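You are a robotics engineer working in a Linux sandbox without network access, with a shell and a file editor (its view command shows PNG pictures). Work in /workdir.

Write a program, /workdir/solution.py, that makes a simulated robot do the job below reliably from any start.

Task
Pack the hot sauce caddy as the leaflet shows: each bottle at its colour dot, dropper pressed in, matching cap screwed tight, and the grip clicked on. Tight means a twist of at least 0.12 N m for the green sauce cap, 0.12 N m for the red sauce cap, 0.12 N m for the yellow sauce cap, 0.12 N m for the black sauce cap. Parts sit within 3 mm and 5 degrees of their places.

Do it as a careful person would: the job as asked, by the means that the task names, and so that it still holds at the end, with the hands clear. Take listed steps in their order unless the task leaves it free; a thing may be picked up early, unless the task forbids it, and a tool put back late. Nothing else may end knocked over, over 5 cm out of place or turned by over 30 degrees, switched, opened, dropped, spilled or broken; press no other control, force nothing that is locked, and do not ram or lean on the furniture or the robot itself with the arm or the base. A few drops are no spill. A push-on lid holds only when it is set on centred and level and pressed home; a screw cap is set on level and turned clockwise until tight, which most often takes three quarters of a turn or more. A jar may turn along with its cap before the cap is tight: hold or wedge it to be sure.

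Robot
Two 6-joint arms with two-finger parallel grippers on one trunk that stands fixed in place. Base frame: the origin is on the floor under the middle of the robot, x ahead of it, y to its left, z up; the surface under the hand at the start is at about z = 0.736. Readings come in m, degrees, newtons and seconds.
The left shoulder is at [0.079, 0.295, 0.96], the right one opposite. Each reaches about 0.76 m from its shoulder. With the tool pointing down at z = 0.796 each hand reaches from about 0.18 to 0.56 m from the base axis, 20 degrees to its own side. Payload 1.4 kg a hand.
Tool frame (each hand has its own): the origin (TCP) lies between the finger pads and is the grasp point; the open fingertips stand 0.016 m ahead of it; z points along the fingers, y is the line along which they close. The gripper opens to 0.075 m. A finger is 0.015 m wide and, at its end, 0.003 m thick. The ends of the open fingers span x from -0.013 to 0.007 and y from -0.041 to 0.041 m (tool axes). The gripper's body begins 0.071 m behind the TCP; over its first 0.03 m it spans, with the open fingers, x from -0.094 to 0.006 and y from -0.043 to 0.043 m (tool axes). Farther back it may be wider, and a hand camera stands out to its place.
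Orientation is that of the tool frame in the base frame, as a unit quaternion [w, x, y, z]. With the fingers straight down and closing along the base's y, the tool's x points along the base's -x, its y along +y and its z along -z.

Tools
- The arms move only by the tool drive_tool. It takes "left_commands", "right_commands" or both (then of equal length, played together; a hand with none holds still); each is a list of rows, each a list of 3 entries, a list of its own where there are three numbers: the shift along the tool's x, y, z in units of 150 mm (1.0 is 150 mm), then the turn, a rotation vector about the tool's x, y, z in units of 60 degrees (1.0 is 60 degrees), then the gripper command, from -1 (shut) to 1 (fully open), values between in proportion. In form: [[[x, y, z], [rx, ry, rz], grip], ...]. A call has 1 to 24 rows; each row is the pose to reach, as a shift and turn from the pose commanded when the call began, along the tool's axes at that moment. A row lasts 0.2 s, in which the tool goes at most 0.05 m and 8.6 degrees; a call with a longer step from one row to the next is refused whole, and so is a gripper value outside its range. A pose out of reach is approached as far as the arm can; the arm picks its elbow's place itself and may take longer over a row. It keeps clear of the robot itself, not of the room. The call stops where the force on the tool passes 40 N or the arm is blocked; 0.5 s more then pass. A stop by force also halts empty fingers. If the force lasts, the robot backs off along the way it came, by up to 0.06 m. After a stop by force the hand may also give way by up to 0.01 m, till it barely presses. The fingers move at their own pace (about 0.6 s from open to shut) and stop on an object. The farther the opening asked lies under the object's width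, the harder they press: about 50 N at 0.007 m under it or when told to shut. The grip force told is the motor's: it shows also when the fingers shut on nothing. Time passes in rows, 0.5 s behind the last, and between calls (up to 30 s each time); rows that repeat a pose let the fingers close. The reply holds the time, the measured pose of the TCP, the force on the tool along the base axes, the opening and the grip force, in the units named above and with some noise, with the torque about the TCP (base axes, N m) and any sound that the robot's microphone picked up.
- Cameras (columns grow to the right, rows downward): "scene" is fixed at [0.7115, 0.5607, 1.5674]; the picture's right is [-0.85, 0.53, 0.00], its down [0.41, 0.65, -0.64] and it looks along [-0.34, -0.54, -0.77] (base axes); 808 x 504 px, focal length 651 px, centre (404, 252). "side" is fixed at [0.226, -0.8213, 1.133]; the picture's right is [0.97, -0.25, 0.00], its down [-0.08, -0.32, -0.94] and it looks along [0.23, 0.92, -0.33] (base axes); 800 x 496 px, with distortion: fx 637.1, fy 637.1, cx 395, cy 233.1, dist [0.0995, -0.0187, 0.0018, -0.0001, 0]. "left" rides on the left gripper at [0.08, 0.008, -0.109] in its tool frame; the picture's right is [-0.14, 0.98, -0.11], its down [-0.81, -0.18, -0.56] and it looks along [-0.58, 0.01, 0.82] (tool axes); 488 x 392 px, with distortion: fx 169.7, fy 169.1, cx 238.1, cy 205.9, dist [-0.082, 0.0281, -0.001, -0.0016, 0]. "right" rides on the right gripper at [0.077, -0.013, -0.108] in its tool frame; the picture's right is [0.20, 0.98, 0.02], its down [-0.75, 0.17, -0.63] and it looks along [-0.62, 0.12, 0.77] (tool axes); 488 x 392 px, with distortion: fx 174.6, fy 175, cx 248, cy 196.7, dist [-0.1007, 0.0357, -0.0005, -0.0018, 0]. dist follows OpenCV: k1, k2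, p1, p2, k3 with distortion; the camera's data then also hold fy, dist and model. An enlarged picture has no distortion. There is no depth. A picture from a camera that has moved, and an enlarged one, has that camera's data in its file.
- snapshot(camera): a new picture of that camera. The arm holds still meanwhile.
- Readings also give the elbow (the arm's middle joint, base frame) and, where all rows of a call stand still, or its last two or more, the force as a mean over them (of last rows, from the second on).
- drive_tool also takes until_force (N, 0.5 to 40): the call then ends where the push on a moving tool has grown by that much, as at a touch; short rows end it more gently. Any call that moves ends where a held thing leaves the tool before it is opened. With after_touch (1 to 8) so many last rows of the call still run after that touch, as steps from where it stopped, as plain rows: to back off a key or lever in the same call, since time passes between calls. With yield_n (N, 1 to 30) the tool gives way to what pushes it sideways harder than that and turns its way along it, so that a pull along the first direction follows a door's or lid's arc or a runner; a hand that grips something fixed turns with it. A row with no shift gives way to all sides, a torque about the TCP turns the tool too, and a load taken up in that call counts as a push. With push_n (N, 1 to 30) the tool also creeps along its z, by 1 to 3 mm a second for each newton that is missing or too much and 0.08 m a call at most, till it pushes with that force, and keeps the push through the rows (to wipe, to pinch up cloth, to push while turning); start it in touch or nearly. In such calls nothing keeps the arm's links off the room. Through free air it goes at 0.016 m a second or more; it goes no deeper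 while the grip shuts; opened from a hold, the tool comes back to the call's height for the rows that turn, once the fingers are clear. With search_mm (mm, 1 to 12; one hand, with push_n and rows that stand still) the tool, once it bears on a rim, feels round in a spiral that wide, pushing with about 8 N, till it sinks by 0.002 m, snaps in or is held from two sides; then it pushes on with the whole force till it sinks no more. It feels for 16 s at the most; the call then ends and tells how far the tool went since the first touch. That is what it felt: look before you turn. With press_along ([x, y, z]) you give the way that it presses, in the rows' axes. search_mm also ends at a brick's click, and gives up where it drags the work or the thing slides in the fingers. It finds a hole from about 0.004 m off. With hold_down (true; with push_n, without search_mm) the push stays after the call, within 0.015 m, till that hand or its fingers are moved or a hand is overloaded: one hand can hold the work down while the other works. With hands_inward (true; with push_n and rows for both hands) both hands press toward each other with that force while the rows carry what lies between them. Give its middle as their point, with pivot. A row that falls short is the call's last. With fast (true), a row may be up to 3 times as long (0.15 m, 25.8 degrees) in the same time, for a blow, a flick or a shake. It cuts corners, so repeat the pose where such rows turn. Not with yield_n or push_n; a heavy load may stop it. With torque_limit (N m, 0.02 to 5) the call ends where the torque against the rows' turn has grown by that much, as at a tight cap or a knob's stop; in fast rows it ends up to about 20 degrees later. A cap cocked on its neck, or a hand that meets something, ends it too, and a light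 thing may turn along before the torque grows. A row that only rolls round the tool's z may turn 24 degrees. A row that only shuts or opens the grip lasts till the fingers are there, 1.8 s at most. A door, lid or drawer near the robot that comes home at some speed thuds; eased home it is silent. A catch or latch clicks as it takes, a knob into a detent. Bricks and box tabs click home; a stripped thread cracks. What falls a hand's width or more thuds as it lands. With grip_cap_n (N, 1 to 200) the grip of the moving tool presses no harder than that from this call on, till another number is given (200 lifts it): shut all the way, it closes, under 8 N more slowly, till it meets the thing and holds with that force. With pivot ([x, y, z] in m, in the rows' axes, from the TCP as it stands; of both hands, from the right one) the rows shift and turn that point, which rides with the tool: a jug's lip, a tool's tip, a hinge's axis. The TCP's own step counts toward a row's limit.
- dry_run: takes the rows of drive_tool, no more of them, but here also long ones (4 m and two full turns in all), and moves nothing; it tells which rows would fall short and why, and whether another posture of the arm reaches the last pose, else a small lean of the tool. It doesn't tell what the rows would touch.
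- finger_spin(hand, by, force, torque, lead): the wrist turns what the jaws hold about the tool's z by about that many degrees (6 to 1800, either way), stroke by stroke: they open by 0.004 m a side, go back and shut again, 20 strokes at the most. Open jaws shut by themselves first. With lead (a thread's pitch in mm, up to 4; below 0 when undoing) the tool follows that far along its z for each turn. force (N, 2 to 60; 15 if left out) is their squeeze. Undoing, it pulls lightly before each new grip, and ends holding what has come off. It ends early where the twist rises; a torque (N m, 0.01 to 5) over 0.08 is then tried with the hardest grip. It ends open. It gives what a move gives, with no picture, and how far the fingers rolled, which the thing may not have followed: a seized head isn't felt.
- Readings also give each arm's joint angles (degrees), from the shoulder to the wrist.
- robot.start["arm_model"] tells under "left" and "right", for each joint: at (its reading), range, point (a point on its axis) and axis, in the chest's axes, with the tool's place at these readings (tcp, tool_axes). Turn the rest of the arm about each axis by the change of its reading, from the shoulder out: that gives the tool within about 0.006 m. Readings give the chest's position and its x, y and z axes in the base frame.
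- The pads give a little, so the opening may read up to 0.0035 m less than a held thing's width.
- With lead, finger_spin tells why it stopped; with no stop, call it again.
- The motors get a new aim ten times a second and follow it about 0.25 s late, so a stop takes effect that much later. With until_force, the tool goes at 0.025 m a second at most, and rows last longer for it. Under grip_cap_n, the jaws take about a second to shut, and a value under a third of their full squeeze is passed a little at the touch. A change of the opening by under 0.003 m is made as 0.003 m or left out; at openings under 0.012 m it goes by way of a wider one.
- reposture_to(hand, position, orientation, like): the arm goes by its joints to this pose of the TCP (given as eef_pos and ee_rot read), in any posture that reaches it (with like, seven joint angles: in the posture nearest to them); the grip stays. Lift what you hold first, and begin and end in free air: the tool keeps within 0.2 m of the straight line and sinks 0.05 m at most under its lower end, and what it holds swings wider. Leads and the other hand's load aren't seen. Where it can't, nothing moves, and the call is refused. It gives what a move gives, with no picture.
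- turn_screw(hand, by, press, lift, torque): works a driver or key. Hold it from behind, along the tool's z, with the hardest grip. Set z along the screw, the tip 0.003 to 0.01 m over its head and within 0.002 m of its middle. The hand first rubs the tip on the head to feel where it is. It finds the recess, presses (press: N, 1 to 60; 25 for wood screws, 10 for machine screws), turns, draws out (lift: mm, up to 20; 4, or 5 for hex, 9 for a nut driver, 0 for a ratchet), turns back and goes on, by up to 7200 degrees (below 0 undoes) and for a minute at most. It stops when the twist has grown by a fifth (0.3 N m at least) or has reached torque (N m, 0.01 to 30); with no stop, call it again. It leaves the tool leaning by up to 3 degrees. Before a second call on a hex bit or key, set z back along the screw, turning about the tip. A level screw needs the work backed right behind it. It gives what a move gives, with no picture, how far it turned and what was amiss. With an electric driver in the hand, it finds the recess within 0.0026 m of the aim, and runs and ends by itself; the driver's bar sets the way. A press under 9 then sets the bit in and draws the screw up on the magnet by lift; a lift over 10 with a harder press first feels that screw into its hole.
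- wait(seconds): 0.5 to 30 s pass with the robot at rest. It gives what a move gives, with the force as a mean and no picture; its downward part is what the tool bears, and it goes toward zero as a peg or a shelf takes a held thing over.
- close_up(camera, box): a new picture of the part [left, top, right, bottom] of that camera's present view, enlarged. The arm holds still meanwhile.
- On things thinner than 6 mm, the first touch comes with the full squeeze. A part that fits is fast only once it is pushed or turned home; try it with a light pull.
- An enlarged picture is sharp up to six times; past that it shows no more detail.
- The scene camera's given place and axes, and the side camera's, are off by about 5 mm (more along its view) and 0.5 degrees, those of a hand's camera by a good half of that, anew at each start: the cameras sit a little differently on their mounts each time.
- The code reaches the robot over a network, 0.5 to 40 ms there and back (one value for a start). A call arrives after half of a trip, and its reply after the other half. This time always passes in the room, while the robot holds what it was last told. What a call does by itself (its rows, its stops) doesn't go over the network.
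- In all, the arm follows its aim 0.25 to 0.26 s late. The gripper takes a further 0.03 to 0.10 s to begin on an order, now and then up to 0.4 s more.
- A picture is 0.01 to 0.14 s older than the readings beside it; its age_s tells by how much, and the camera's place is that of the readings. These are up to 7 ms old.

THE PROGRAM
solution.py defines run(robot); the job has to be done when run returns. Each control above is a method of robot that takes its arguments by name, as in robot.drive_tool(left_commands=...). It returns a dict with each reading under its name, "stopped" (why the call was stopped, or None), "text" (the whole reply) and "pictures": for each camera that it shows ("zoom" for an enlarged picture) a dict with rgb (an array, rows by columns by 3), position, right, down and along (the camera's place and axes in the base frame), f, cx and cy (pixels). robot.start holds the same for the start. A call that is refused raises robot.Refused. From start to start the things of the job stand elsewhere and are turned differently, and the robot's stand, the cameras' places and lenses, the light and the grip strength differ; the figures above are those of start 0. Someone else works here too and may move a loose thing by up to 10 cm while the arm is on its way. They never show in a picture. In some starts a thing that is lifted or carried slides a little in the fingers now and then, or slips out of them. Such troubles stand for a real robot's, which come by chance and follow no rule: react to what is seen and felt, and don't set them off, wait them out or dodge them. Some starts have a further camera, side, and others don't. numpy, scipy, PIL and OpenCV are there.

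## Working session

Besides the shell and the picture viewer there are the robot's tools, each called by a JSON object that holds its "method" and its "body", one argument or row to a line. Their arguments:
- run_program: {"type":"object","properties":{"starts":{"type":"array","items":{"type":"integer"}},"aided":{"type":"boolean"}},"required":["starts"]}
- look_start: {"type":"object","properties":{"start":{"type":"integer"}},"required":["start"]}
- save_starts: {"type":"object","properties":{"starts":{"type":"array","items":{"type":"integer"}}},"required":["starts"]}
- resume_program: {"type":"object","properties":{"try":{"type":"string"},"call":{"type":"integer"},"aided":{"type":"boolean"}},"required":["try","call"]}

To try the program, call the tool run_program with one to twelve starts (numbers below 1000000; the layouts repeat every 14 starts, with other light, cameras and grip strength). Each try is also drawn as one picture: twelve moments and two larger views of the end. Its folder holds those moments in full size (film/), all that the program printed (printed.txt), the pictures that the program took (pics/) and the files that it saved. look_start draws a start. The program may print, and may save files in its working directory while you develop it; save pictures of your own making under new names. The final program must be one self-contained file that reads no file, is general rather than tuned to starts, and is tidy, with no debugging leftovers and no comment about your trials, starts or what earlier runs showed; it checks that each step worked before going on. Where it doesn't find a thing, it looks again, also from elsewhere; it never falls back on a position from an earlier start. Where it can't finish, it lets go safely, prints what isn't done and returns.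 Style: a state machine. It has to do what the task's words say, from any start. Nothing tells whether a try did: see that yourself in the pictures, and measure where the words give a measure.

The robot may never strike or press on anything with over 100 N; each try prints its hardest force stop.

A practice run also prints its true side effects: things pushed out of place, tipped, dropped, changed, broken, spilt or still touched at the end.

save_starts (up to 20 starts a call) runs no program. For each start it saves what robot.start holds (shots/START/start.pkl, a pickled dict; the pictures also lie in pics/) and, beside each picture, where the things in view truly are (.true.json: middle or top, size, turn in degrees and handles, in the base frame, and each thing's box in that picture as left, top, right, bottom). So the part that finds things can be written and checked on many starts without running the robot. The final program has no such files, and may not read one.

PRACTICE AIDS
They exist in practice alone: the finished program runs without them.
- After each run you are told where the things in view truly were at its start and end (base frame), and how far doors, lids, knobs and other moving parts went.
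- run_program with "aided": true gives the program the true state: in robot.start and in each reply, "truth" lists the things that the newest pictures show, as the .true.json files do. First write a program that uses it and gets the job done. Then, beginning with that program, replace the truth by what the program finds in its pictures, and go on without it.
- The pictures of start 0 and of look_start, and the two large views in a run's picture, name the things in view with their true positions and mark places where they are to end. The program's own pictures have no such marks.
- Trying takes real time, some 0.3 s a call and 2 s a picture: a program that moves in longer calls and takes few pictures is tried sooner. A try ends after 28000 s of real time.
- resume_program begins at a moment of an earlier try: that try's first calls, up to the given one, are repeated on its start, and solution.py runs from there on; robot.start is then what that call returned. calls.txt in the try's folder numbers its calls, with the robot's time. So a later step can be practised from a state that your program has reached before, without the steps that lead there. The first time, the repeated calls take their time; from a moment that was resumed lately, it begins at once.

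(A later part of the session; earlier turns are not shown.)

```bash
cd /workdir && cat src/00_base.py src/40_arm.py
```

```text
"""Packs the hot sauce caddy: dividers, bottles, droppers, caps and the grip."""
import itertools
import os
from collections import Counter, namedtuple
from enum import Enum, auto
from functools import cache, cached_property
from types import SimpleNamespace

os.environ.setdefault("OPENBLAS_NUM_THREADS", "1")

import cv2
import numpy as np
from scipy.spatial import ConvexHull
from scipy.spatial.transform import Rotation

cv2.setNumThreads(1)

MM = 1e-3
DEG = np.pi / 180
UP = np.array([0.0, 0.0, 1.0])
inv = np.linalg.inv


# ---------------------------------------------------------------- geometry

def norm(v):
    return np.linalg.norm(v, axis=-1)


def unit(v):
    v = np.asarray(v, float)
    return v / np.maximum(norm(v), 1e-12)[..., None]


def wrap(angle):
    return (angle + np.pi) % (2 * np.pi) - np.pi


def heading(v):
    return np.arctan2(v[..., 1], v[..., 0])


def rot(axis, angle):
    """Rotation matrices about the x (0), y (1) or z (2) axis."""
    angle = np.asarray(angle, float)
    R = np.zeros(angle.shape + (3, 3))
    i, j = (axis + 1) % 3, (axis + 2) % 3
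    R[..., axis, axis] = 1
    R[..., i, i] = R[..., j, j] = np.cos(angle)
    R[..., j, i] = np.sin(angle)
    R[..., i, j] = -np.sin(angle)
    return R


def to_matrix(rotvec):
    return Rotation.from_rotvec(rotvec).as_matrix()


def to_rotvec(R):
    return Rotation.from_matrix(R).as_rotvec()


def swing(a, b):
    """The smallest rotation that takes direction a to direction b."""
    axis = np.cross(a, b)
    angle = np.arctan2(norm(axis), np.dot(a, b))
    if norm(axis) < 1e-9:
        axis = np.cross(a, [0.6, 0.8, 0.0])
    return to_matrix(unit(axis) * angle)


def pose(R=np.eye(3), p=(0, 0, 0)):
    R, p = np.asarray(R, float), np.asarray(p, float)
    T = np.zeros(np.broadcast_shapes(R.shape[:-2], p.shape[:-1]) + (4, 4))
    T[..., :3, :3], T[..., :3, 3], T[..., 3, 3] = R, p, 1
    return T


def shifted(T, by):
    return pose(T[..., :3, :3], T[..., :3, 3] + by)


def apply(T, points):
    """Points (n, 3) moved by one pose or by each of several."""
    return np.asarray(points) @ np.swapaxes(T[..., :3, :3], -1, -2) + T[..., None, :3, 3]


def tilt_of(T):
    return np.arccos(np.clip(T[..., 2, 2], -1, 1))


def cross_matrix(v):
    return np.array([[0, -v[2], v[1]], [v[2], 0, -v[0]], [-v[1], v[0], 0]])


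def circle(count):
    a = np.arange(count) * 2 * np.pi / count
    return np.stack([np.cos(a), np.sin(a), 0 * a], -1)


def corners(x, y, z):
    return np.array(list(itertools.product(x, y, z)), float)


# ---------------------------------------------------------------- arms

WIDEST = 0.075


class Trouble(Exception):
    """A step went wrong and has to be taken up afresh."""


class Arm:
    """One arm: its kinematics, the errors of its readings, and how it is driven.

    The arm is also the frame of its tool. Its errors are six joint offsets, a shift, the sag of
    four joints under gravity, and six small joint errors that fade as the arm moves on.
    """

    LOW = np.array([-147, -87, 17, -87.7, 3, -117.5]) * DEG
    HIGH = np.array([172, 117, 174, 87.7, 177, 117.5]) * DEG
    SPARE = np.array([1, 2, 12, 1.2, 1.5, 1.5]) * DEG
    STIFFNESS = np.array([80, 80, 80, 11, 10, 10])
    FRICTION = np.array([0.37, 1.12, 0.84, 0.62, 0.5, 0.5]) * DEG
    BACKLASH = np.array([0.135, 0.04, 0.01, 0.03, 0.07, 0.05]) * DEG
    JITTER = np.array([0.05, 0.05, 0.05, 0.08, 0.1, 0.08]) * DEG
    SCATTER = np.array([0.11, 0.16, 0.22, 0.17, 0.11, 0.11]) * DEG
    HAND = np.array([0.044, 0, 0.1662])

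    def __init__(self, station, side):
        self.station, self.side, self.estimator = station, side, station.estimator
        self.sign = -1 if side == "left" else 1
        self.base = np.array([0.06, -0.3 * self.sign, 0.96])
        self.slots = self.estimator.add(self, 19)
        self.errors = np.r_[np.zeros(9), np.array([1, 0.5, 3.3, 10]) * DEG, np.zeros(6)]
        self.estimator.reset(self.slots, np.r_[np.array([0.5, 0.6, 0.5, 2.8, 1.8, 1.8]) * DEG, [5 * MM] * 3,
                                               np.array([0.6, 1, 2.5, 15]) * DEG, self.JITTER])
        home = self.joints_for(pose(DOWN, (0.33, -0.18 * self.sign, 0.9)))
        self.slide = -self.jacobian(home)[:3] @ self.bending(home) * (np.arange(19) < 13)
        self.slide[:, 6:9] = np.eye(3)

        start = station.robot.start
        mount = inv(self.pose_in(start)) @ camera_pose(start["pictures"][side])
        self.mount = Frame(self.estimator, self, mount, spread(3.2, 4.5, 0.3, 0.3))
        self.fingers = [Body(finger_shape(u), self) for u in (-1, 1)]
        self.palm, self.stalk, self.wrist = (Body(s, self) for s in (palm_shape(), camera_shape(mount), wrist_shape()))
        fine, coarse = (self.fingers[1].shape.cloud(spacing * MM) for spacing in (5, 13))
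        self.finger_points = np.vstack([fine[fine[:, 2] > -0.02], coarse[coarse[:, 2] <= -0.02]])
        self.palm_points = np.vstack([body.shape.cloud(18 * MM) for body in (self.palm, self.stalk)])
        self.wrist_points = self.wrist.shape.cloud(24 * MM)

        self.held, self.width, self.opening, self.lost_aim = None, 0.0, WIDEST, True
        self.push, self.sense, self.extra = np.zeros(6), np.zeros(6), np.zeros((2, 6))
        self.aim = self.q = self.joints_for(self.pose_in(start))
        self.read(start)

    # kinematics as the motors read them

    def forward(self, q):
        R = rot(2, self.sign * q[..., 0])
        p = self.base + R @ [0.02, 0, 0]
        for joint, link in ((1, [0, 0, 0.264]), (2, [-0.06, 0, 0.245]), (3, [0, 0, 0.074])):
            R = R @ rot(1, q[..., joint])
            p = p + R @ link
        R = R @ rot(0, self.sign * (q[..., 4] - np.pi / 2)) @ rot(2, self.sign * q[..., 5])
        return pose(R, p + R @ self.HAND)

    def joints_for(self, T):
        wrist = T[..., :3, 3] - T[..., :3, :3] @ self.HAND - self.base
        turn = heading(wrist)
        M = rot(2, -turn) @ T[..., :3, :3]
        pitch = np.arctan2(M[..., 0, 2], M[..., 2, 2]) % (2 * np.pi)
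        out, up = norm(wrist[..., :2]) - 0.02 - 0.074 * np.sin(pitch), wrist[..., 2] - 0.074 * np.cos(pitch)
        upper, fore = 0.264, np.hypot(0.06, 0.245)
        bend = np.arccos(np.clip((out ** 2 + up ** 2 - upper ** 2 - fore ** 2) / (2 * upper * fore), -1, 1))
        shoulder = np.arctan2(out, up) - np.arctan2(fore * np.sin(bend), upper + fore * np.cos(bend))
        elbow = bend + np.arctan2(0.06, 0.245)
        yaw, roll = -np.arcsin(np.clip(M[..., 1, 2], -1, 1)), np.arctan2(M[..., 1, 0], M[..., 1, 1])
        return np.stack([self.sign * turn, shoulder, elbow, pitch - shoulder - elbow,
                         self.sign * yaw + np.pi / 2, self.sign * roll], -1)

    def spine(self, q):
        """Points along the arm, from the shoulder to the fingers."""
        upper = rot(2, self.sign * q[..., 0]) @ rot(1, q[..., 1]) @ [0, 0, 0.27]
        hand = np.moveaxis(apply(self.forward(q), [-self.HAND * [1, 1, 1.5], -0.3 * self.HAND]), -2, 0)
        joints = [self.base + 0 * upper, self.base + upper, *hand]
        return np.concatenate([np.linspace(a, b, 5, axis=-2)[..., 1:, :] for a, b in zip(joints, joints[1:])], -2)

    def jacobian(self, q):
        T, moved = self.forward(q), self.forward(q + 1e-6 * np.eye(6))
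        return np.hstack([moved[:, :3, 3] - T[:3, 3], to_rotvec(moved[:, :3, :3] @ T[:3, :3].T)]).T / 1e-6

    def levers(self, q, middle=(-0.04, 0, -0.14)):
        """The lever about each joint of the hand's weight, or of another that rides on the tool."""
        heights = self.forward(q[..., None, :] + 1e-6 * np.eye(7, 6))[..., 2, :] @ [*middle, 1]
        return (heights[..., 6:] - heights[..., :6]) / 1e-6

    def slack(self, q):
        """How far the joints are from their nearest limit."""
        return (np.minimum(q - self.LOW, self.HIGH - q) - self.SPARE).min(-1)

    @staticmethod
    def sweep(a, b):
        """About how far the hand's farthest point travels between two sets of joints."""
        step = b - a
        return norm(np.r_[step * [0.45, 0.3, 0.25, 0.05, 0.2, 0.12], 0.2 * step[1:4].sum()])

    # the true pose

    def bending(self, q):
        return np.hstack([np.eye(6), np.zeros((6, 3)), np.diag(self.levers(q))[:, 1:5], np.eye(6)])

    def world(self):
        errors = self.errors + self.estimator.x[self.slots]
        if not np.array_equal(errors, self._errors):
            T = self.forward(self.q + self.bent @ errors - self.BACKLASH * self.sense)
            self._errors, self._world = errors, shifted(T, self.slide @ errors)
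        return self._world

    def twist(self):
        M = np.zeros((6, len(self.estimator.x)))
        M[:, self.slots] = self._twist
        return M

    def absorb(self):
        self.errors = self.errors + self.estimator.x[self.slots]

    def offsets(self, q):
        """True joint angles less their readings."""
        return self.errors[:6] + self.errors[13:] + self.levers(q) * np.pad(self.errors[9:13], 1)

    def rough_solve(self, T):
        """The joint readings that put the tool truly at each pose, but for the backlash."""
        q = self.joints_for(shifted(T, -self.slide @ self.errors))
        return q - self.offsets(q)

    def solve(self, T):
        q = self.rough_solve(T)
        step = q + self.BACKLASH * self.sense - self.q
        return q + self.BACKLASH * np.where(np.abs(step) > 0.02 * DEG, np.sign(step), self.sense)

    def predict(self, q):
        """About where the tool truly is at joint readings."""
        return shifted(self.forward(q + self.offsets(q)), self.slide @ self.errors)

    def hides(self, points, eye, grow):
        """Whether the upper arm or the forearm lies between each point and the eye."""
        links = self._links - eye
        along = unit(points - eye) @ links.T
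        aside = np.sum(links ** 2, 1) - along ** 2
        return ((aside < (0.042 + grow) ** 2) & (along > 0) & (along < norm(points - eye)[:, None])).any(1)

    def exerting(self, q, force, at):
        """The lead of the joints' aim that exerts a force at a point."""
        return self.jacobian(q).T @ np.r_[force, np.cross(at - self.predict(q)[:3, 3], force)] / self.STIFFNESS

    def unrolled(self, q):
        """The wrist's frame in the tool's axes."""
        return pose(rot(2, -self.sign * q[..., 5]), -self.HAND * [1, 0, 0])

    def hand_at(self, q, opening):
        """The bodies of the hand as they would stand at joint readings."""
        table = self.station.table
        tool = inv(table.world()) @ self.predict(q)
        offsets = [pose(p=(0, -opening / 2, 0)), pose(p=(0, opening / 2, 0)), np.eye(4), np.eye(4), self.unrolled(q)]
        return [Body(body.shape, table, tool @ offset)
                for body, offset in zip([*self.fingers, self.palm, self.stalk, self.wrist], offsets)]

    def hand_cloud(self, q, opening):
        """Points on the hand at joint readings."""
        finger, tool = self.finger_points + [0, opening / 2, 0], self.predict(q)
        return np.concatenate([apply(tool, np.vstack([finger, finger * [1, -1, 1], self.palm_points])),
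                               apply(tool @ self.unrolled(q), self.wrist_points)], -2)

    def cloud(self, q):
        """Points on the hand as it is now, and on what it holds, at joint readings."""
        if not self.held:
            return self.hand_cloud(q, max(self.opening, self.gap))
        load = apply(self.predict(q) @ inv(self.world()) @ self.held.sized, self.held.kind.cloud)
        return np.concatenate([self.hand_cloud(q, self.gap), load], -2)

    # readings and commands

    def pose_in(self, reply):
        R = Rotation.from_quat(np.roll(reply[self.side + "_ee_rot"], -1)).as_matrix()
        return pose(R, reply[self.side + "_eef_pos"])

    def read(self, reply):
        q, T = np.delete(reply[self.side + "_joint angles"], 2) * DEG, self.pose_in(reply)
        F = shifted(self.forward(q), reply["chest position"] - self.base * UP)
        weights = np.repeat([1 / 1.4e-4, 1 / 0.002], 3)
        J = self.jacobian(q)
        miss = np.r_[T[:3, 3] - F[:3, 3], to_rotvec(T[:3, :3] @ F[:3, :3].T)]
        q += np.linalg.solve(J.T * weights ** 2 @ J + np.eye(6) / (0.1 * DEG) ** 2, J.T @ (weights ** 2 * miss))
        keep = np.exp(-np.abs(q - self.q).sum() / (60 * DEG))
        self.errors[13:] *= keep
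        self.estimator.fade(slice(self.slots.start + 13, self.slots.stop), keep, self.JITTER)
        self.sense = np.clip(self.sense + (q - self.q) / self.BACKLASH, -1, 1)
        self.q, self.bent, self._errors, self._links = q, self.bending(q), None, self.spine(q)[:8]
        J[:3] += cross_matrix(T[:3, 3]) @ J[3:]
        self._twist = J @ self.bent + np.pad(self.slide, ((0, 3), (0, 0)))
        self.gap = reply[self.side + "_finger_gap"]
        self.torque = np.array(reply[self.side + "_ft_torque"])
        self.force = np.array(reply.get(self.side + "_mean force") or reply[self.side + "_force"])
        self.wrist.offset = self.unrolled(q)
        for u, finger in zip((-1, 1), self.fingers):
            finger.offset = pose(p=(0, u * (self.gap + MM) / 2, 0))

    def send(self, aims, **options):
        """Plays rows of joint aims."""
        aims = np.clip(aims, self.LOW, self.HIGH)
        grip = float(np.clip(2 * self.opening / WIDEST - 1, -1, 1))
        rows = []
        for a, b in zip([self.aim, *aims], aims):
            step = inv(self.forward(a)) @ self.forward(b)
            count = int(max(norm(step[:3, 3]) / 0.045, norm(to_rotvec(step[:3, :3])) / (7.7 * DEG))) + 1
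            rows += list(np.linspace(a, b, count + 1)[1:])
        for first in range(0, len(rows), 24):
            chunk = np.array(rows[first:first + 24])
            commands = [[(T[:3, 3] / 0.15).tolist(), (to_rotvec(T[:3, :3]) / (60 * DEG)).tolist(), grip]
                        for T in inv(self.forward(self.aim)) @ self.forward(chunk)]
            reply = self.station.call("drive_tool", **{self.side + "_commands": commands}, **options)
            self.aim = chunk[-1]
            if reply["stopped"]:
                self.aim, self.lost_aim = self.q, True
                raise Trouble(f"the {self.side} arm was stopped: {reply['stopped']}")

    def regain_aim(self):
        """After a stop the commanded pose is unknown; an absolute move makes it known again."""
        self.aim = np.clip(self.q, self.LOW + DEG, self.HIGH - DEG)
        T = self.forward(self.aim)
        self.station.call("reposture_to", hand=self.side, position=T[:3, 3].tolist(),
                          orientation=np.roll(Rotation.from_matrix(T[:3, :3]).as_quat(), 1).tolist(),
                          like=np.insert(self.aim / DEG, 2, 0).tolist())
        self.lost_aim = False

    def lead(self, q, sense):
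        """How far the aim has to lie ahead of joints that slide in the given sense, or stand."""
        width = self.FRICTION.copy()
        width[1] *= np.clip(self.levers(q)[1] / 0.35, 0.5, 1.6)
        lead = sense * width + (self.extra[0] * (1 - sense) + self.extra[1] * (1 + sense)) / 2
        if self.held:
            middle = apply(self.held.frame.T, [self.held.shape.centre * self.held.scale])[0]
            lead -= self.held.kind.weight * self.held.scale ** 3 * self.levers(q, middle) / self.STIFFNESS
        return lead

    def follow(self, path, push=np.zeros(6), shy=0.0, rest=2, free=False):
        """Takes the joints along a path, leading each by its friction; push is a further lead that presses.

        After a move through free air, the leads are corrected by where the joints have stopped.
        """
        aims, start, anchor, sense = [], self.q, self.q, np.zeros(6)
        for q, ahead in zip(path, [*path[1:], path[-1]]):
            moving = np.abs(ahead - anchor) > 0.02 * DEG
            sense, anchor = np.where(moving, np.sign(ahead - anchor), sense), np.where(moving, ahead, anchor)
            aims.append(q + self.lead(q, sense) - shy * sense * self.SCATTER)
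        pushes = np.linspace(self.push, push, len(aims) + 1)[1:] if np.ndim(push) == 1 else np.array(push)
        self.push = pushes[-1]
        self.send([*(aims + pushes), *[aims[-1] + self.push] * rest])
        debug_move(self, start, path, sense, shy, free)  # DEV
        if free:
            miss = np.clip(self.aim - self.q - self.lead(self.q, sense), -3 * self.SCATTER, 3 * self.SCATTER)
            stuck = np.abs(self.q - start) < 0.03 * DEG
            miss[stuck] = (sense * np.maximum(sense * miss, 1.2 * self.SCATTER))[stuck]
            self.extra = np.clip(self.extra + 0.4 * miss * [sense < 0, sense > 0], -0.9 * DEG, 0.9 * DEG)

    def settle(self, T, tolerance, points=0.02 * circle(4), lenient=UP * 0.5, tries=12):
        """Moves as few joints as will do until points that ride on the tool are where pose T puts them.

        The longer the vector lenient, the less a miss along it counts. Gives the miss that is left.
        """
        weights = np.eye(3) - np.outer(lenient, lenient)
        for attempt in range(tries + 1):
            here = apply(self.world(), points)
            miss = (apply(T, points) - here) @ weights
            worst = norm(miss).max()
            trail = [*trail, worst / MM] if attempt else [worst / MM]  # DEV
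            if worst < tolerance or attempt == tries:
                debug("  settle", np.array(trail)) if attempt else 0  # DEV
                return worst
            if worst > 3 * MM:
                self.follow(np.linspace(self.q, self.solve(T), 4)[1:], rest=1, free=True)
                continue
            J = self.jacobian(self.q).T[:, None]
            A = ((J[..., :3] + np.cross(J[..., 3:], here - self.world()[:3, 3])) @ weights).reshape(6, -1).T
            options = [(np.inf, (0,) * 6)]
            for used in list(itertools.product((0, 1), repeat=6))[1:]:
                B = A * used
                step = np.linalg.solve(B.T @ B + 0.03 ** 2 * np.eye(6), B.T @ miss.ravel())
                if self.slack(self.q + step) > min(self.slack(self.q), -0.3 * DEG) - 1e-6:
                    left = np.sum((B @ step - miss.ravel()) ** 2) + 0.1 * np.sum((B * self.SCATTER) ** 2)
                    options.append((left, tuple(step)))
            step = np.array(min(options)[1])
            step += self.BACKLASH * (np.sign(step) - self.sense) * (step != 0)
            self.follow([self.q + step], shy=0.4, rest=1, free=True)
```

```bash
cd /workdir && cat src/10_shape.py src/30_kit.py
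```

```text
# ---------------------------------------------------------------- shapes

class Shape:
    """The edges and convex solids of one kind of thing. Built in mm, kept in m."""

    def __init__(self, step, scaled=True):
        self.step, self.scaled = step, scaled
        self.points, self.tangents = np.zeros((0, 3)), np.zeros((0, 3))
        self.flanks = np.zeros((0, 3))
        self.vertices, self.planes, self.starts = np.zeros((0, 3)), np.zeros((0, 4)), []
        self.triangles = []

    def _edge(self, points, tangents):
        self.points = np.vstack([self.points, points * MM])
        self.tangents = np.vstack([self.tangents, np.broadcast_to(unit(tangents), points.shape)])

    def _along(self, a, b):
        a, b = np.array(a, float), np.array(b, float)
        count = max(1, int(norm(b - a) / self.step + 0.63))
        return a + (b - a) * (np.arange(count)[:, None] + 0.5) / count

    def line(self, *path):
        for a, b in zip(path, path[1:]):
            self._edge(self._along(a, b), np.subtract(b, a))
        return self

    def ring(self, radius, centre, R=np.eye(3)):
        spokes = circle(max(8, int(2 * np.pi * radius / self.step)))
        self._edge(centre + radius * spokes @ R.T, np.cross(UP, spokes) @ R.T)
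        return self

    def solid(self, vertices):
        hull = ConvexHull(np.array(vertices, float) * MM)
        self.starts.append(len(self.planes))
        self.planes = np.vstack([self.planes, np.unique(hull.equations.round(7), axis=0)])
        self.vertices = np.vstack([self.vertices, hull.points[hull.vertices]])
        self.triangles += list(hull.points[hull.simplices])
        self.centre = (self.vertices.min(0) + self.vertices.max(0)) / 2
        self.radius = norm(self.vertices - self.centre).max()
        return self

    def plate(self, outline, thickness):
        """Edges of an outline in the x-z plane that is extruded along y."""
        for y in (-thickness / 2, thickness / 2):
            self.line(*[(x, y, z) for x, z in outline + outline[:1]])
        for x, z in outline:
            self.line((x, -thickness / 2, z), (x, thickness / 2, z))
        return self

    def block(self, length, width, height, foot=(0, 0)):
        (left, right), (bottom, top) = foot[0] + np.array([-0.5, 0.5]) * length, (foot[1], foot[1] + height)
        self.plate([(left, bottom), (right, bottom), (right, top), (left, top)], width)
        return self.solid(corners((left, right), (-width / 2, width / 2), (bottom, top)))

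    def lathe(self, profile, outlined=True):
        """A convex body turned about z from (radius, height) pairs."""
        for a, b in zip(profile, profile[1:] if outlined else ()):
            samples = self._along(a, b) * MM
            slope = np.full(len(samples), (b[0] - a[0]) / (b[1] - a[1]))
            self.flanks = np.vstack([self.flanks, np.column_stack([samples, slope])])
        return self.solid(np.vstack([r * circle(16) + z * UP for r, z in profile]))

    def rings(self, *rings):
        for r, z in rings:
            self.ring(r, z * UP)
        return self

    def edges(self, eye):
        """Points and tangents on the creases and on the outline that is seen from eye."""
        if not len(self.flanks):
            return self.points, self.tangents
        r, z, slope = np.tile(self.flanks, (2, 1)).T
        cosine = (r + slope * (eye[2] - z)) / max(np.hypot(eye[0], eye[1]), 1e-6)
        angle = heading(eye) + np.arccos(np.clip(cosine, -1, 1)) * np.repeat([-1, 1], len(self.flanks))
        r = np.where(np.abs(cosine) < 0.97, r, 0)
        spokes = np.stack([np.cos(angle), np.sin(angle), 0 * angle], -1)
        return (np.vstack([self.points, spokes * r[:, None] + z[:, None] * UP]),
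                np.vstack([self.tangents, unit(spokes * slope[:, None] + UP)]))

    @cache
    def sketch(self, azimuth, elevation, count=48):
        """A few points and tangents on the edges that show from a direction, given in tens of degrees."""
        eye = self.centre + 0.6 * (rot(2, azimuth * 10 * DEG) @ rot(1, -elevation * 10 * DEG))[:, 0]
        points, tangents = self.edges(eye)
        length = np.cumsum(~self.hides(points, eye, -0.12 * MM) * norm(np.cross(tangents, unit(eye - points))))
        chosen = np.searchsorted(length, (np.arange(count) + 0.5) / count * length[-1])
        return np.array([points[chosen], tangents[chosen]])

    def hides(self, points, eye, grow):
        """Whether a solid, grown by a margin, lies between each point and the eye."""
        a = points @ self.planes[:, :3].T + self.planes[:, 3] - grow
        b = self.planes[:, :3] @ eye + self.planes[:, 3] - grow
        fall = a - b
        fall[np.abs(fall) < 1e-12] = 1e-12
        t = a / fall
        enter = np.maximum.reduceat(np.where(fall > 0, t, 0), self.starts, axis=1)
        leave = np.minimum.reduceat(np.where(fall < 0, t, 1), self.starts, axis=1)
        return (np.maximum(enter, 0) < np.minimum(leave, 1)).any(1)

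    def distance(self, points):
        """A lower bound of each point's distance from the solids, negative inside."""
        a = points @ self.planes[:, :3].T + self.planes[:, 3]
        return np.maximum.reduceat(a, self.starts, axis=1).min(1)

    def cloud(self, spacing):
        """Points spread over the surface."""
        points = [self.vertices]
        for triangle in self.triangles:
            n = int(norm(triangle - np.roll(triangle, 1, 0)).max() / spacing * 1.5) + 1
            shares = [(i, j, n - i - j) for i in range(n + 1) for j in range(n + 1 - i)]
            points.append(np.array(shares) / n @ triangle)
        points = np.vstack(points)
        return points[np.unique(np.round(points / spacing), axis=0, return_index=True)[1]]


# ---------------------------------------------------------------- the kit (mm at its nominal size)

COLOURS = ("green", "red", "yellow", "black")
CELLS = ((-1, -1), (1, -1), (-1, 1), (1, 1))
FLOOR, RIM, DOT_X, DOT_Y = 7.0, 54.6, 30.5, 27.5
MOUTH, SCREWED_DOWN, HEAD_TOP, BOARD_TOP = 138.0, 124.0, 176.0, 10.0
DOTS = np.vstack([6 * circle(6) + (DOT_X, DOT_Y, FLOOR + 0.3), 4 * circle(3) @ rot(0, np.pi / 2) + (34, 60.3, 35)]) * MM


def mirrored(half):
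    return half + [(-x, z) for x, z in half[::-1]]


def caddy_shape():
    x, y, inner_x, inner_y, groove, half_slot = 66, 60, 58.1, 52.1, 3.9, 3.4
    shape = Shape(5).plate(mirrored([(x, 0), (x, RIM)]), 2 * y).solid(corners((-x, x), (-y, y), (0, FLOOR)))
    for u in (-1, 1):
        shape.solid(corners((u * x, u * (inner_x + groove)), (-y, y), (0, RIM)))
        shape.solid(corners((-x, x), (u * y, u * (inner_y + groove)), (0, RIM)))
    wall = [(inner_x + groove, 0), (inner_x + groove, half_slot), (inner_x, half_slot), (inner_x, inner_y),
            (half_slot, inner_y), (half_slot, inner_y + groove), (0, inner_y + groove)]
    for cell in CELLS:
        m = np.array([*cell, 1])
        shape.solid(m * corners((inner_x, x), (half_slot, y), (0, RIM)))
        shape.solid(m * corners((half_slot, x), (inner_y, y), (0, RIM)))
        for z in (FLOOR, RIM):
            shape.line(*[m * (*p, z) for p in wall])
        for p in wall[2:5]:
            shape.line(m * (*p, FLOOR), m * (*p, RIM))
        shape.ring(11.9, m * (DOT_X, DOT_Y, FLOOR + 0.1))
        shape.ring(8.8, m * (34, y + 0.1, 35), rot(0, np.pi / 2))
    return shape


def low_divider_shape():
    faces = (-2.95, 2.95)
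    shape = Shape(3).plate(mirrored([(55.3, 0), (55.3, 45.6), (3.7, 45.6), (3.7, 22)]), 5.9)
    for u in (-1, 1):
        shape.solid(corners((u * 55.3, u * 3.7), faces, (0, 45.6)))
    return shape.solid(corners((-55.3, 55.3), faces, (0, 22)))


def tall_divider_shape():
    faces = (-2.95, 2.95)
    outline = [(3.6, 23.8), (3.6, 0), (61.3, 0), (61.3, 49.7), (24.8, 150), (24.8, HEAD_TOP)]
    shape = Shape(4).plate(mirrored(outline), 5.9)
    for u in (-1, 1):
        shape.solid(corners((u * 61.3, u * 3.6), faces, (0, 49.7)))
    shape.solid([(x, y, z) for x, z in mirrored([(61.3, 23.8)] + outline[3:5]) for y in faces])
    return shape.solid(corners((-24.8, 24.8), faces, (49.7, HEAD_TOP)))


def grip_shape():
    return Shape(3).block(83.6, 21.6, 23.4)


def bottle_shape():
    shape = Shape(3).lathe([(20.9, 0), (21.4, 5), (21.6, 18)]).lathe([(22.2, 18), (22.2, 58)])
    shape.lathe([(21.7, 58), (21.7, 73), (19.8, 84), (12.6, 104)]).lathe([(12.6, 104), (10.6, 114.3)])
    shape.lathe([(10.5, 118), (10.5, MOUTH)], outlined=False)
    return shape.rings((21.1, 0.9), (22.2, 18), (22.2, 24.3), (22.2, 51.7), (22.2, 58), (10.6, 114.3))


def cap_shape():
    profile = [(13.9, 0), (13.9, 27.8), (12.15, 29.9)]
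    return Shape(1.5).lathe(profile).rings(*profile)


def dropper_shape():
    shape = Shape(1.2).lathe([(5.4, 0), (6.9, 2.5), (6.9, 5.8)]).lathe([(10.2, 5.8), (10.2, 8.8)])
    shape.lathe([(6.4, 8.8), (6.4, 16), (4.9, 17.5)])
    return shape.rings((10.2, 5.8), (10.2, 8.8), (6.4, 16), (1.4, 17.5))


def board_shape():
    return Shape(8).block(268, 218, BOARD_TOP)


def parts_board_shape():
    shape = Shape(6).block(268, 208, BOARD_TOP)
    for x in (24, 40, 92, 108):
        shape.block(7.6, 86, 15.5, (x, BOARD_TOP))
    for y in (-75, -25, 25, 75):
        for radius in (7.2, 11):
            shape.ring(radius, (-101, y, BOARD_TOP + 8))
        shape.solid(np.vstack([10.8 * circle(12) + (-101, y, BOARD_TOP + z) for z in (0, 8)]))
    return shape


def leaflet_shape():
    sheet = [(0, -208, 0), (0, 208, 0), (152, 208, 264), (152, -208, 264)]
    return Shape(12, scaled=False).line(*sheet, sheet[0]).solid(np.vstack([sheet, np.add(sheet, (8, 0, 0))]))


# ---------------------------------------------------------------- the hand (mm, tool axes)

def finger_shape(u):
    """One finger, from its inner face outward."""
    m = np.array([1, u, 1])
    tip, middle = corners((7, -6), (0, 3), (16,)), corners((7.5, -33), (0, 7), (-12,))
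    root = corners((9, -62), (0, 20), (-40,))
    shape = Shape(2, scaled=False).solid(m * np.vstack([tip, middle])).solid(m * np.vstack([middle, root]))
    return shape.solid(m * corners((9, -93), (0, 26), (-39, -68)))


def fingers_outline(gap):
    """The edges of the fingers that their own camera sees against the room."""
    shape = Shape(2, scaled=False).solid(corners((8, -94), (-45, 45), (-62, -90)))
    for edge in ([(7.1, 2, 11.2), (7.6, 6.35, -14.9), (9.5, 18.9, -47.7)],
                 [(4, 0.2, 15.6), (-6.05, -0.2, 14.15), (-29.1, 0.4, -12.3)]):
        for u in (-1, 1):
            shape.line(*[(x, u * (y + gap / 2), z) for x, y, z in edge])
    return shape


def palm_shape():
    shape = Shape(3, scaled=False).solid(corners((7, -94), (-44, 44), (-64, -89)))
    shape.solid(np.vstack([30 * circle(12) + (-44, 0, z) for z in (-85, -215)]))
    return shape.solid(corners((-65, -90), (-16, 16), (-85, -116)))


def wrist_shape():
    """The motors behind the hand, which don't roll with it; about the axis of the roll."""
    shape = Shape(3, scaled=False).solid(corners((-32, 32), (-34, 34), (-205, -275)))
    return shape.solid(np.vstack([33 * circle(12)[:, ::-1] + (x, 0, z) for x in (-25, -88) for z in (-177, -187)]))


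def camera_shape(mount):
    """The hand camera on its stalk."""
    box = corners((-13, 13), (-13, 13), (-4, -28)) @ mount[:3, :3].T + mount[:3, 3] / MM
    section = corners((0,), (-8, 8), (-8, 8))
    stalk = np.vstack([section + box.mean(0), section + (-40, 0, box.mean(0)[2])])
    return Shape(3, scaled=False).solid(box).solid(stalk)


# ---------------------------------------------------------------- how each kind of part rests and is held

DOWN = np.diag([-1.0, 1.0, -1.0])
PAD = np.array([0.5, 0, 10]) * MM
FINGERTIP = np.array([(7.1, 0, 11.2), (4, 0, 15.6), (0, 0, 16), (-6, 0, 14.2)])
SLANTS = np.array([-30, -20, -10, 0, 10, 20, 30, 38, 45, 52]) * DEG


class Grasp:
    """The fingertips' place on a part (mm), the tool's slant about the closing axis, and the width held."""

    def __init__(self, point, slant, width, turn=0.0, cost=0.0):
        self.point, self.slant, self.width = np.array(point) * MM, slant, width * MM
        self.R, self.cost = rot(2, turn) @ DOWN @ rot(1, -slant), cost

    def tool(self, scale):
        return pose(self.R, self.point * scale - self.R @ PAD)


def from_above(x, y, lowest, width, turn=0.0, cost=0.0, slants=SLANTS):
    """Grasps whose fingertips reach down to a given height on the part."""
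    return [Grasp((x, y, lowest + ((FINGERTIP - PAD / MM) @ [np.sin(s), 0, np.cos(s)]).max()), s, width, turn,
                  cost + 1.2 * (s - 0.15) ** 2) for s in slants]


def from_aside(z, width, depth, turn=0.0, cost=2.0):
    """Grasps across a part's axis, for one that doesn't stand upright."""
    return [Grasp(rot(2, turn) @ [depth * np.sin(s), 0, z], s, width, turn, cost)
            for s in np.arange(-180, 180, 10) * DEG]


def lying(tilt, axis=1):
    return rot(axis, tilt * DEG)


class Kind:
    """A shape with its symmetric turns about z, and the ways it can be held and can rest.

    It is searched for in steps of its grain; its core is some points inside it that show its tint.
    """

    def __init__(self, name, shape, turns, grain, tint, core, weight=0.0, grasps=(), rests=()):
        self.name, self.shape, self.weight, self.grasps = name, shape, weight, grasps
        self.grain, self.tint, self.core = grain * MM, tint, corners(*core) * MM
        self.round, self.turns = turns > 2, pose(rot(2, np.arange(turns) * 2 * np.pi / turns))
        self.cloud, self.height = shape.cloud(max(12 * MM, shape.radius / 9)), shape.vertices[:, 2].max()
        self.rests, self.small, self.rise = [np.eye(3), *rests], shape.radius < 0.03, 0.015 if self.round else 0.024

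    def resting(self, R, scale, middle):
        """The pose, turned by R, that has a middle point over the origin and the lowest point level with it."""
        p = -R @ middle
        p[2] = -(self.shape.vertices @ R[2]).min()
        return pose(R, p * scale)


CADDY = Kind("caddy", caddy_shape(), 2, 8, "dark wood", ((-45, 0, 45), (-40, 0, 40), (25,)), 2.6,
             [g for x in (-40, -20, 20, 40) for g in from_above(x, 56, 24, 7.9, 0, abs(x) / 100)
              + from_above(x, -56, 24, 7.9, 0, abs(x) / 100)
              + from_above(62, x * 0.85, 24, 7.9, np.pi / 2, abs(x) / 100)
              + from_above(-62, x * 0.85, 24, 7.9, np.pi / 2, abs(x) / 100)])
LOW_DIVIDER = Kind("low divider", low_divider_shape(), 2, 4.5, "pale wood", ((-40, -20, 20, 40), (0,), (33,)), 0.2,
                   [g for x in (-44, -30, -17, 17, 30, 44) for g in from_above(x, 0, 23, 5.9, 0, abs(abs(x) - 17) / 40)],
                   [lying(90, 0)])
TALL_DIVIDER = Kind("tall divider", tall_divider_shape(), 2, 5.5, "pale wood", ((-15, 15), (0,), (60, 150)), 0.7,
                    from_above(0, 0, 140, 5.9) + from_above(0, 0, 152, 49.6, np.pi / 2, 0.6)
                    + from_aside(163, 49.6, -4, np.pi / 2), [lying(90, 0)])
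GRIP = Kind("grip", grip_shape(), 2, 5, "dark wood", ((-33, -11, 11, 33), (-5, 5), (14,)), 0.3,
            from_above(0, 0, 5, 21.6) + from_aside(12, 21.6, 0), [lying(90, 0)])
BOTTLE = Kind("bottle", bottle_shape(), 24, 5.5, None, ((-7, 7), (-7, 7), (78, 98)), 2.2,
              from_above(0, 0, 118, 22.4, slants=np.r_[SLANTS, 60 * DEG, 68 * DEG]) + from_aside(66, 42.7, 6),
              [lying(91)])
SHOULDER_GRASPS = [Grasp((2 * np.sign(s), 0, 109), s * DEG, 28.5) for s in (-84, -76, -68, -60, -52, 76, 84)]
CAPPED_GRASPS = from_above(0, 0, SCREWED_DOWN + 12, 27.8)
CAP_GRASPS = from_above(0, 0, 15, 27.8, slants=np.array([0, 7, 14, 21, 28, 36, 44]) * DEG)
CAP = Kind("cap", cap_shape(), 24, 3.5, None, ((-7, 7), (-7, 7), (8, 23)), 0.05,
           from_above(0, 0, 12, 27.8) + from_aside(17, 27.8, 1), [lying(90), lying(180)])
DROPPER = Kind("dropper", dropper_shape(), 24, 2.5, "white", ((-4, 4), (-4, 4), (8, 14)), 0.02,
               from_above(0, 0, 10.2, 12.8) + from_aside(7.3, 20.4, -1), [lying(50), lying(122), lying(180)])
BOARD = Kind("board", board_shape(), 2, 10, "pale wood", ((-110, 0, 110), (-85, 85), (9,)))
PARTS_BOARD = Kind("parts board", parts_board_shape(), 1, 10, "pale wood", ((-120, 0, 120), (-90, 90), (9,)))
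LEAFLET = Kind("leaflet", leaflet_shape(), 1, 16, "white", ((0,), (-200, -100, 0, 100, 200), (0,)))
LEAFLET.core = np.vstack([LEAFLET.core + share * np.array([0.152, 0, 0.264]) for share in (0.05, 0.35, 0.85)])
GROUNDED = (CADDY, BOARD, PARTS_BOARD, LEAFLET)


# The height (mm) and turn (degrees) of a seat on its base, how deep the part enters it (mm), how closely it
# is lined up for that (mm), how hard the fingers that hold it may press (N), and whether it clicks home.
Fitting = namedtuple("Fitting", "height turn depth play force clicks")
FITTINGS = {LOW_DIVIDER: Fitting(FLOOR, 90, RIM - FLOOR, 0.45, 8, False),
            TALL_DIVIDER: Fitting(FLOOR, 0, RIM - FLOOR, 0.45, 8, False),
            BOTTLE: Fitting(FLOOR, 0, RIM - FLOOR, 0.8, 0, False),
            DROPPER: Fitting(MOUTH - 5.8, 0, 5.8, 0.5, 18, True),
            CAP: Fitting(130, 0, 11, 0.5, 4, False),
            GRIP: Fitting(HEAD_TOP - 16, 0, 16, 0.4, 24, True)}


class Part(Body):
    """A thing on the table, in a hand or fitted to its base."""

    def __init__(self, kind, frame, colour=None, base=None):
        super().__init__(kind.shape, frame)
        self.kind, self.colour, self.base = kind, colour, base
        self.place = np.array([0, 0, self.fitting.height if self.fitting else 0.0])
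        self.found = self.entered = self.fitted = self.clicked = self.tight = False

    def __str__(self):
        return f"{self.colour} {self.kind.name}" if self.colour else self.kind.name

    @property
    def fitting(self):
        return FITTINGS.get(self.kind)

    @property
    def known(self):
        return self.found and (not self.entered or self.base.known)

    @property
    def seat(self):
        """The pose that the part is to have on its base."""
        return self.base.pose @ pose(rot(2, self.fitting.turn * DEG), self.place * MM * self.scale)

    @property
    def depth(self):
        return self.fitting.depth * MM * self.scale

    @property
    def play(self):
        """How far the part may shift unseen where it rests."""
        if not self.entered:
            return spread(1.5, 0.05, 0.03, 1) if self.kind in GROUNDED else spread(2, 0.3, 0.2, 2)
        return {BOTTLE: spread(1.5, 0.1, 0.1, 0), TALL_DIVIDER: spread(0.3, 0.1, 0.6, 0.2)}.get(
            self.kind, spread(0.1, 0.1, 0.1, 0.1))

    def spot(self):
        """The place under the part's middle on which it rests."""
        points = apply(self.sized, self.kind.cloud)
        return np.r_[points[:, :2].mean(0), points[:, 2].min()]

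    def misfit(self):
        """How far the part is from its seat: sideways, upward and in tilt."""
        T = inv(self.seat) @ self.pose
        return SimpleNamespace(aside=norm(T[:2, 3]), above=T[2, 3], tilt=tilt_of(T))

    def in_seat(self):
        """Whether the part has at least begun to enter its seat."""
        misfit = self.misfit()
        return misfit.aside < 8 * MM and -0.012 < misfit.above < self.depth and misfit.tilt < 12 * DEG
```

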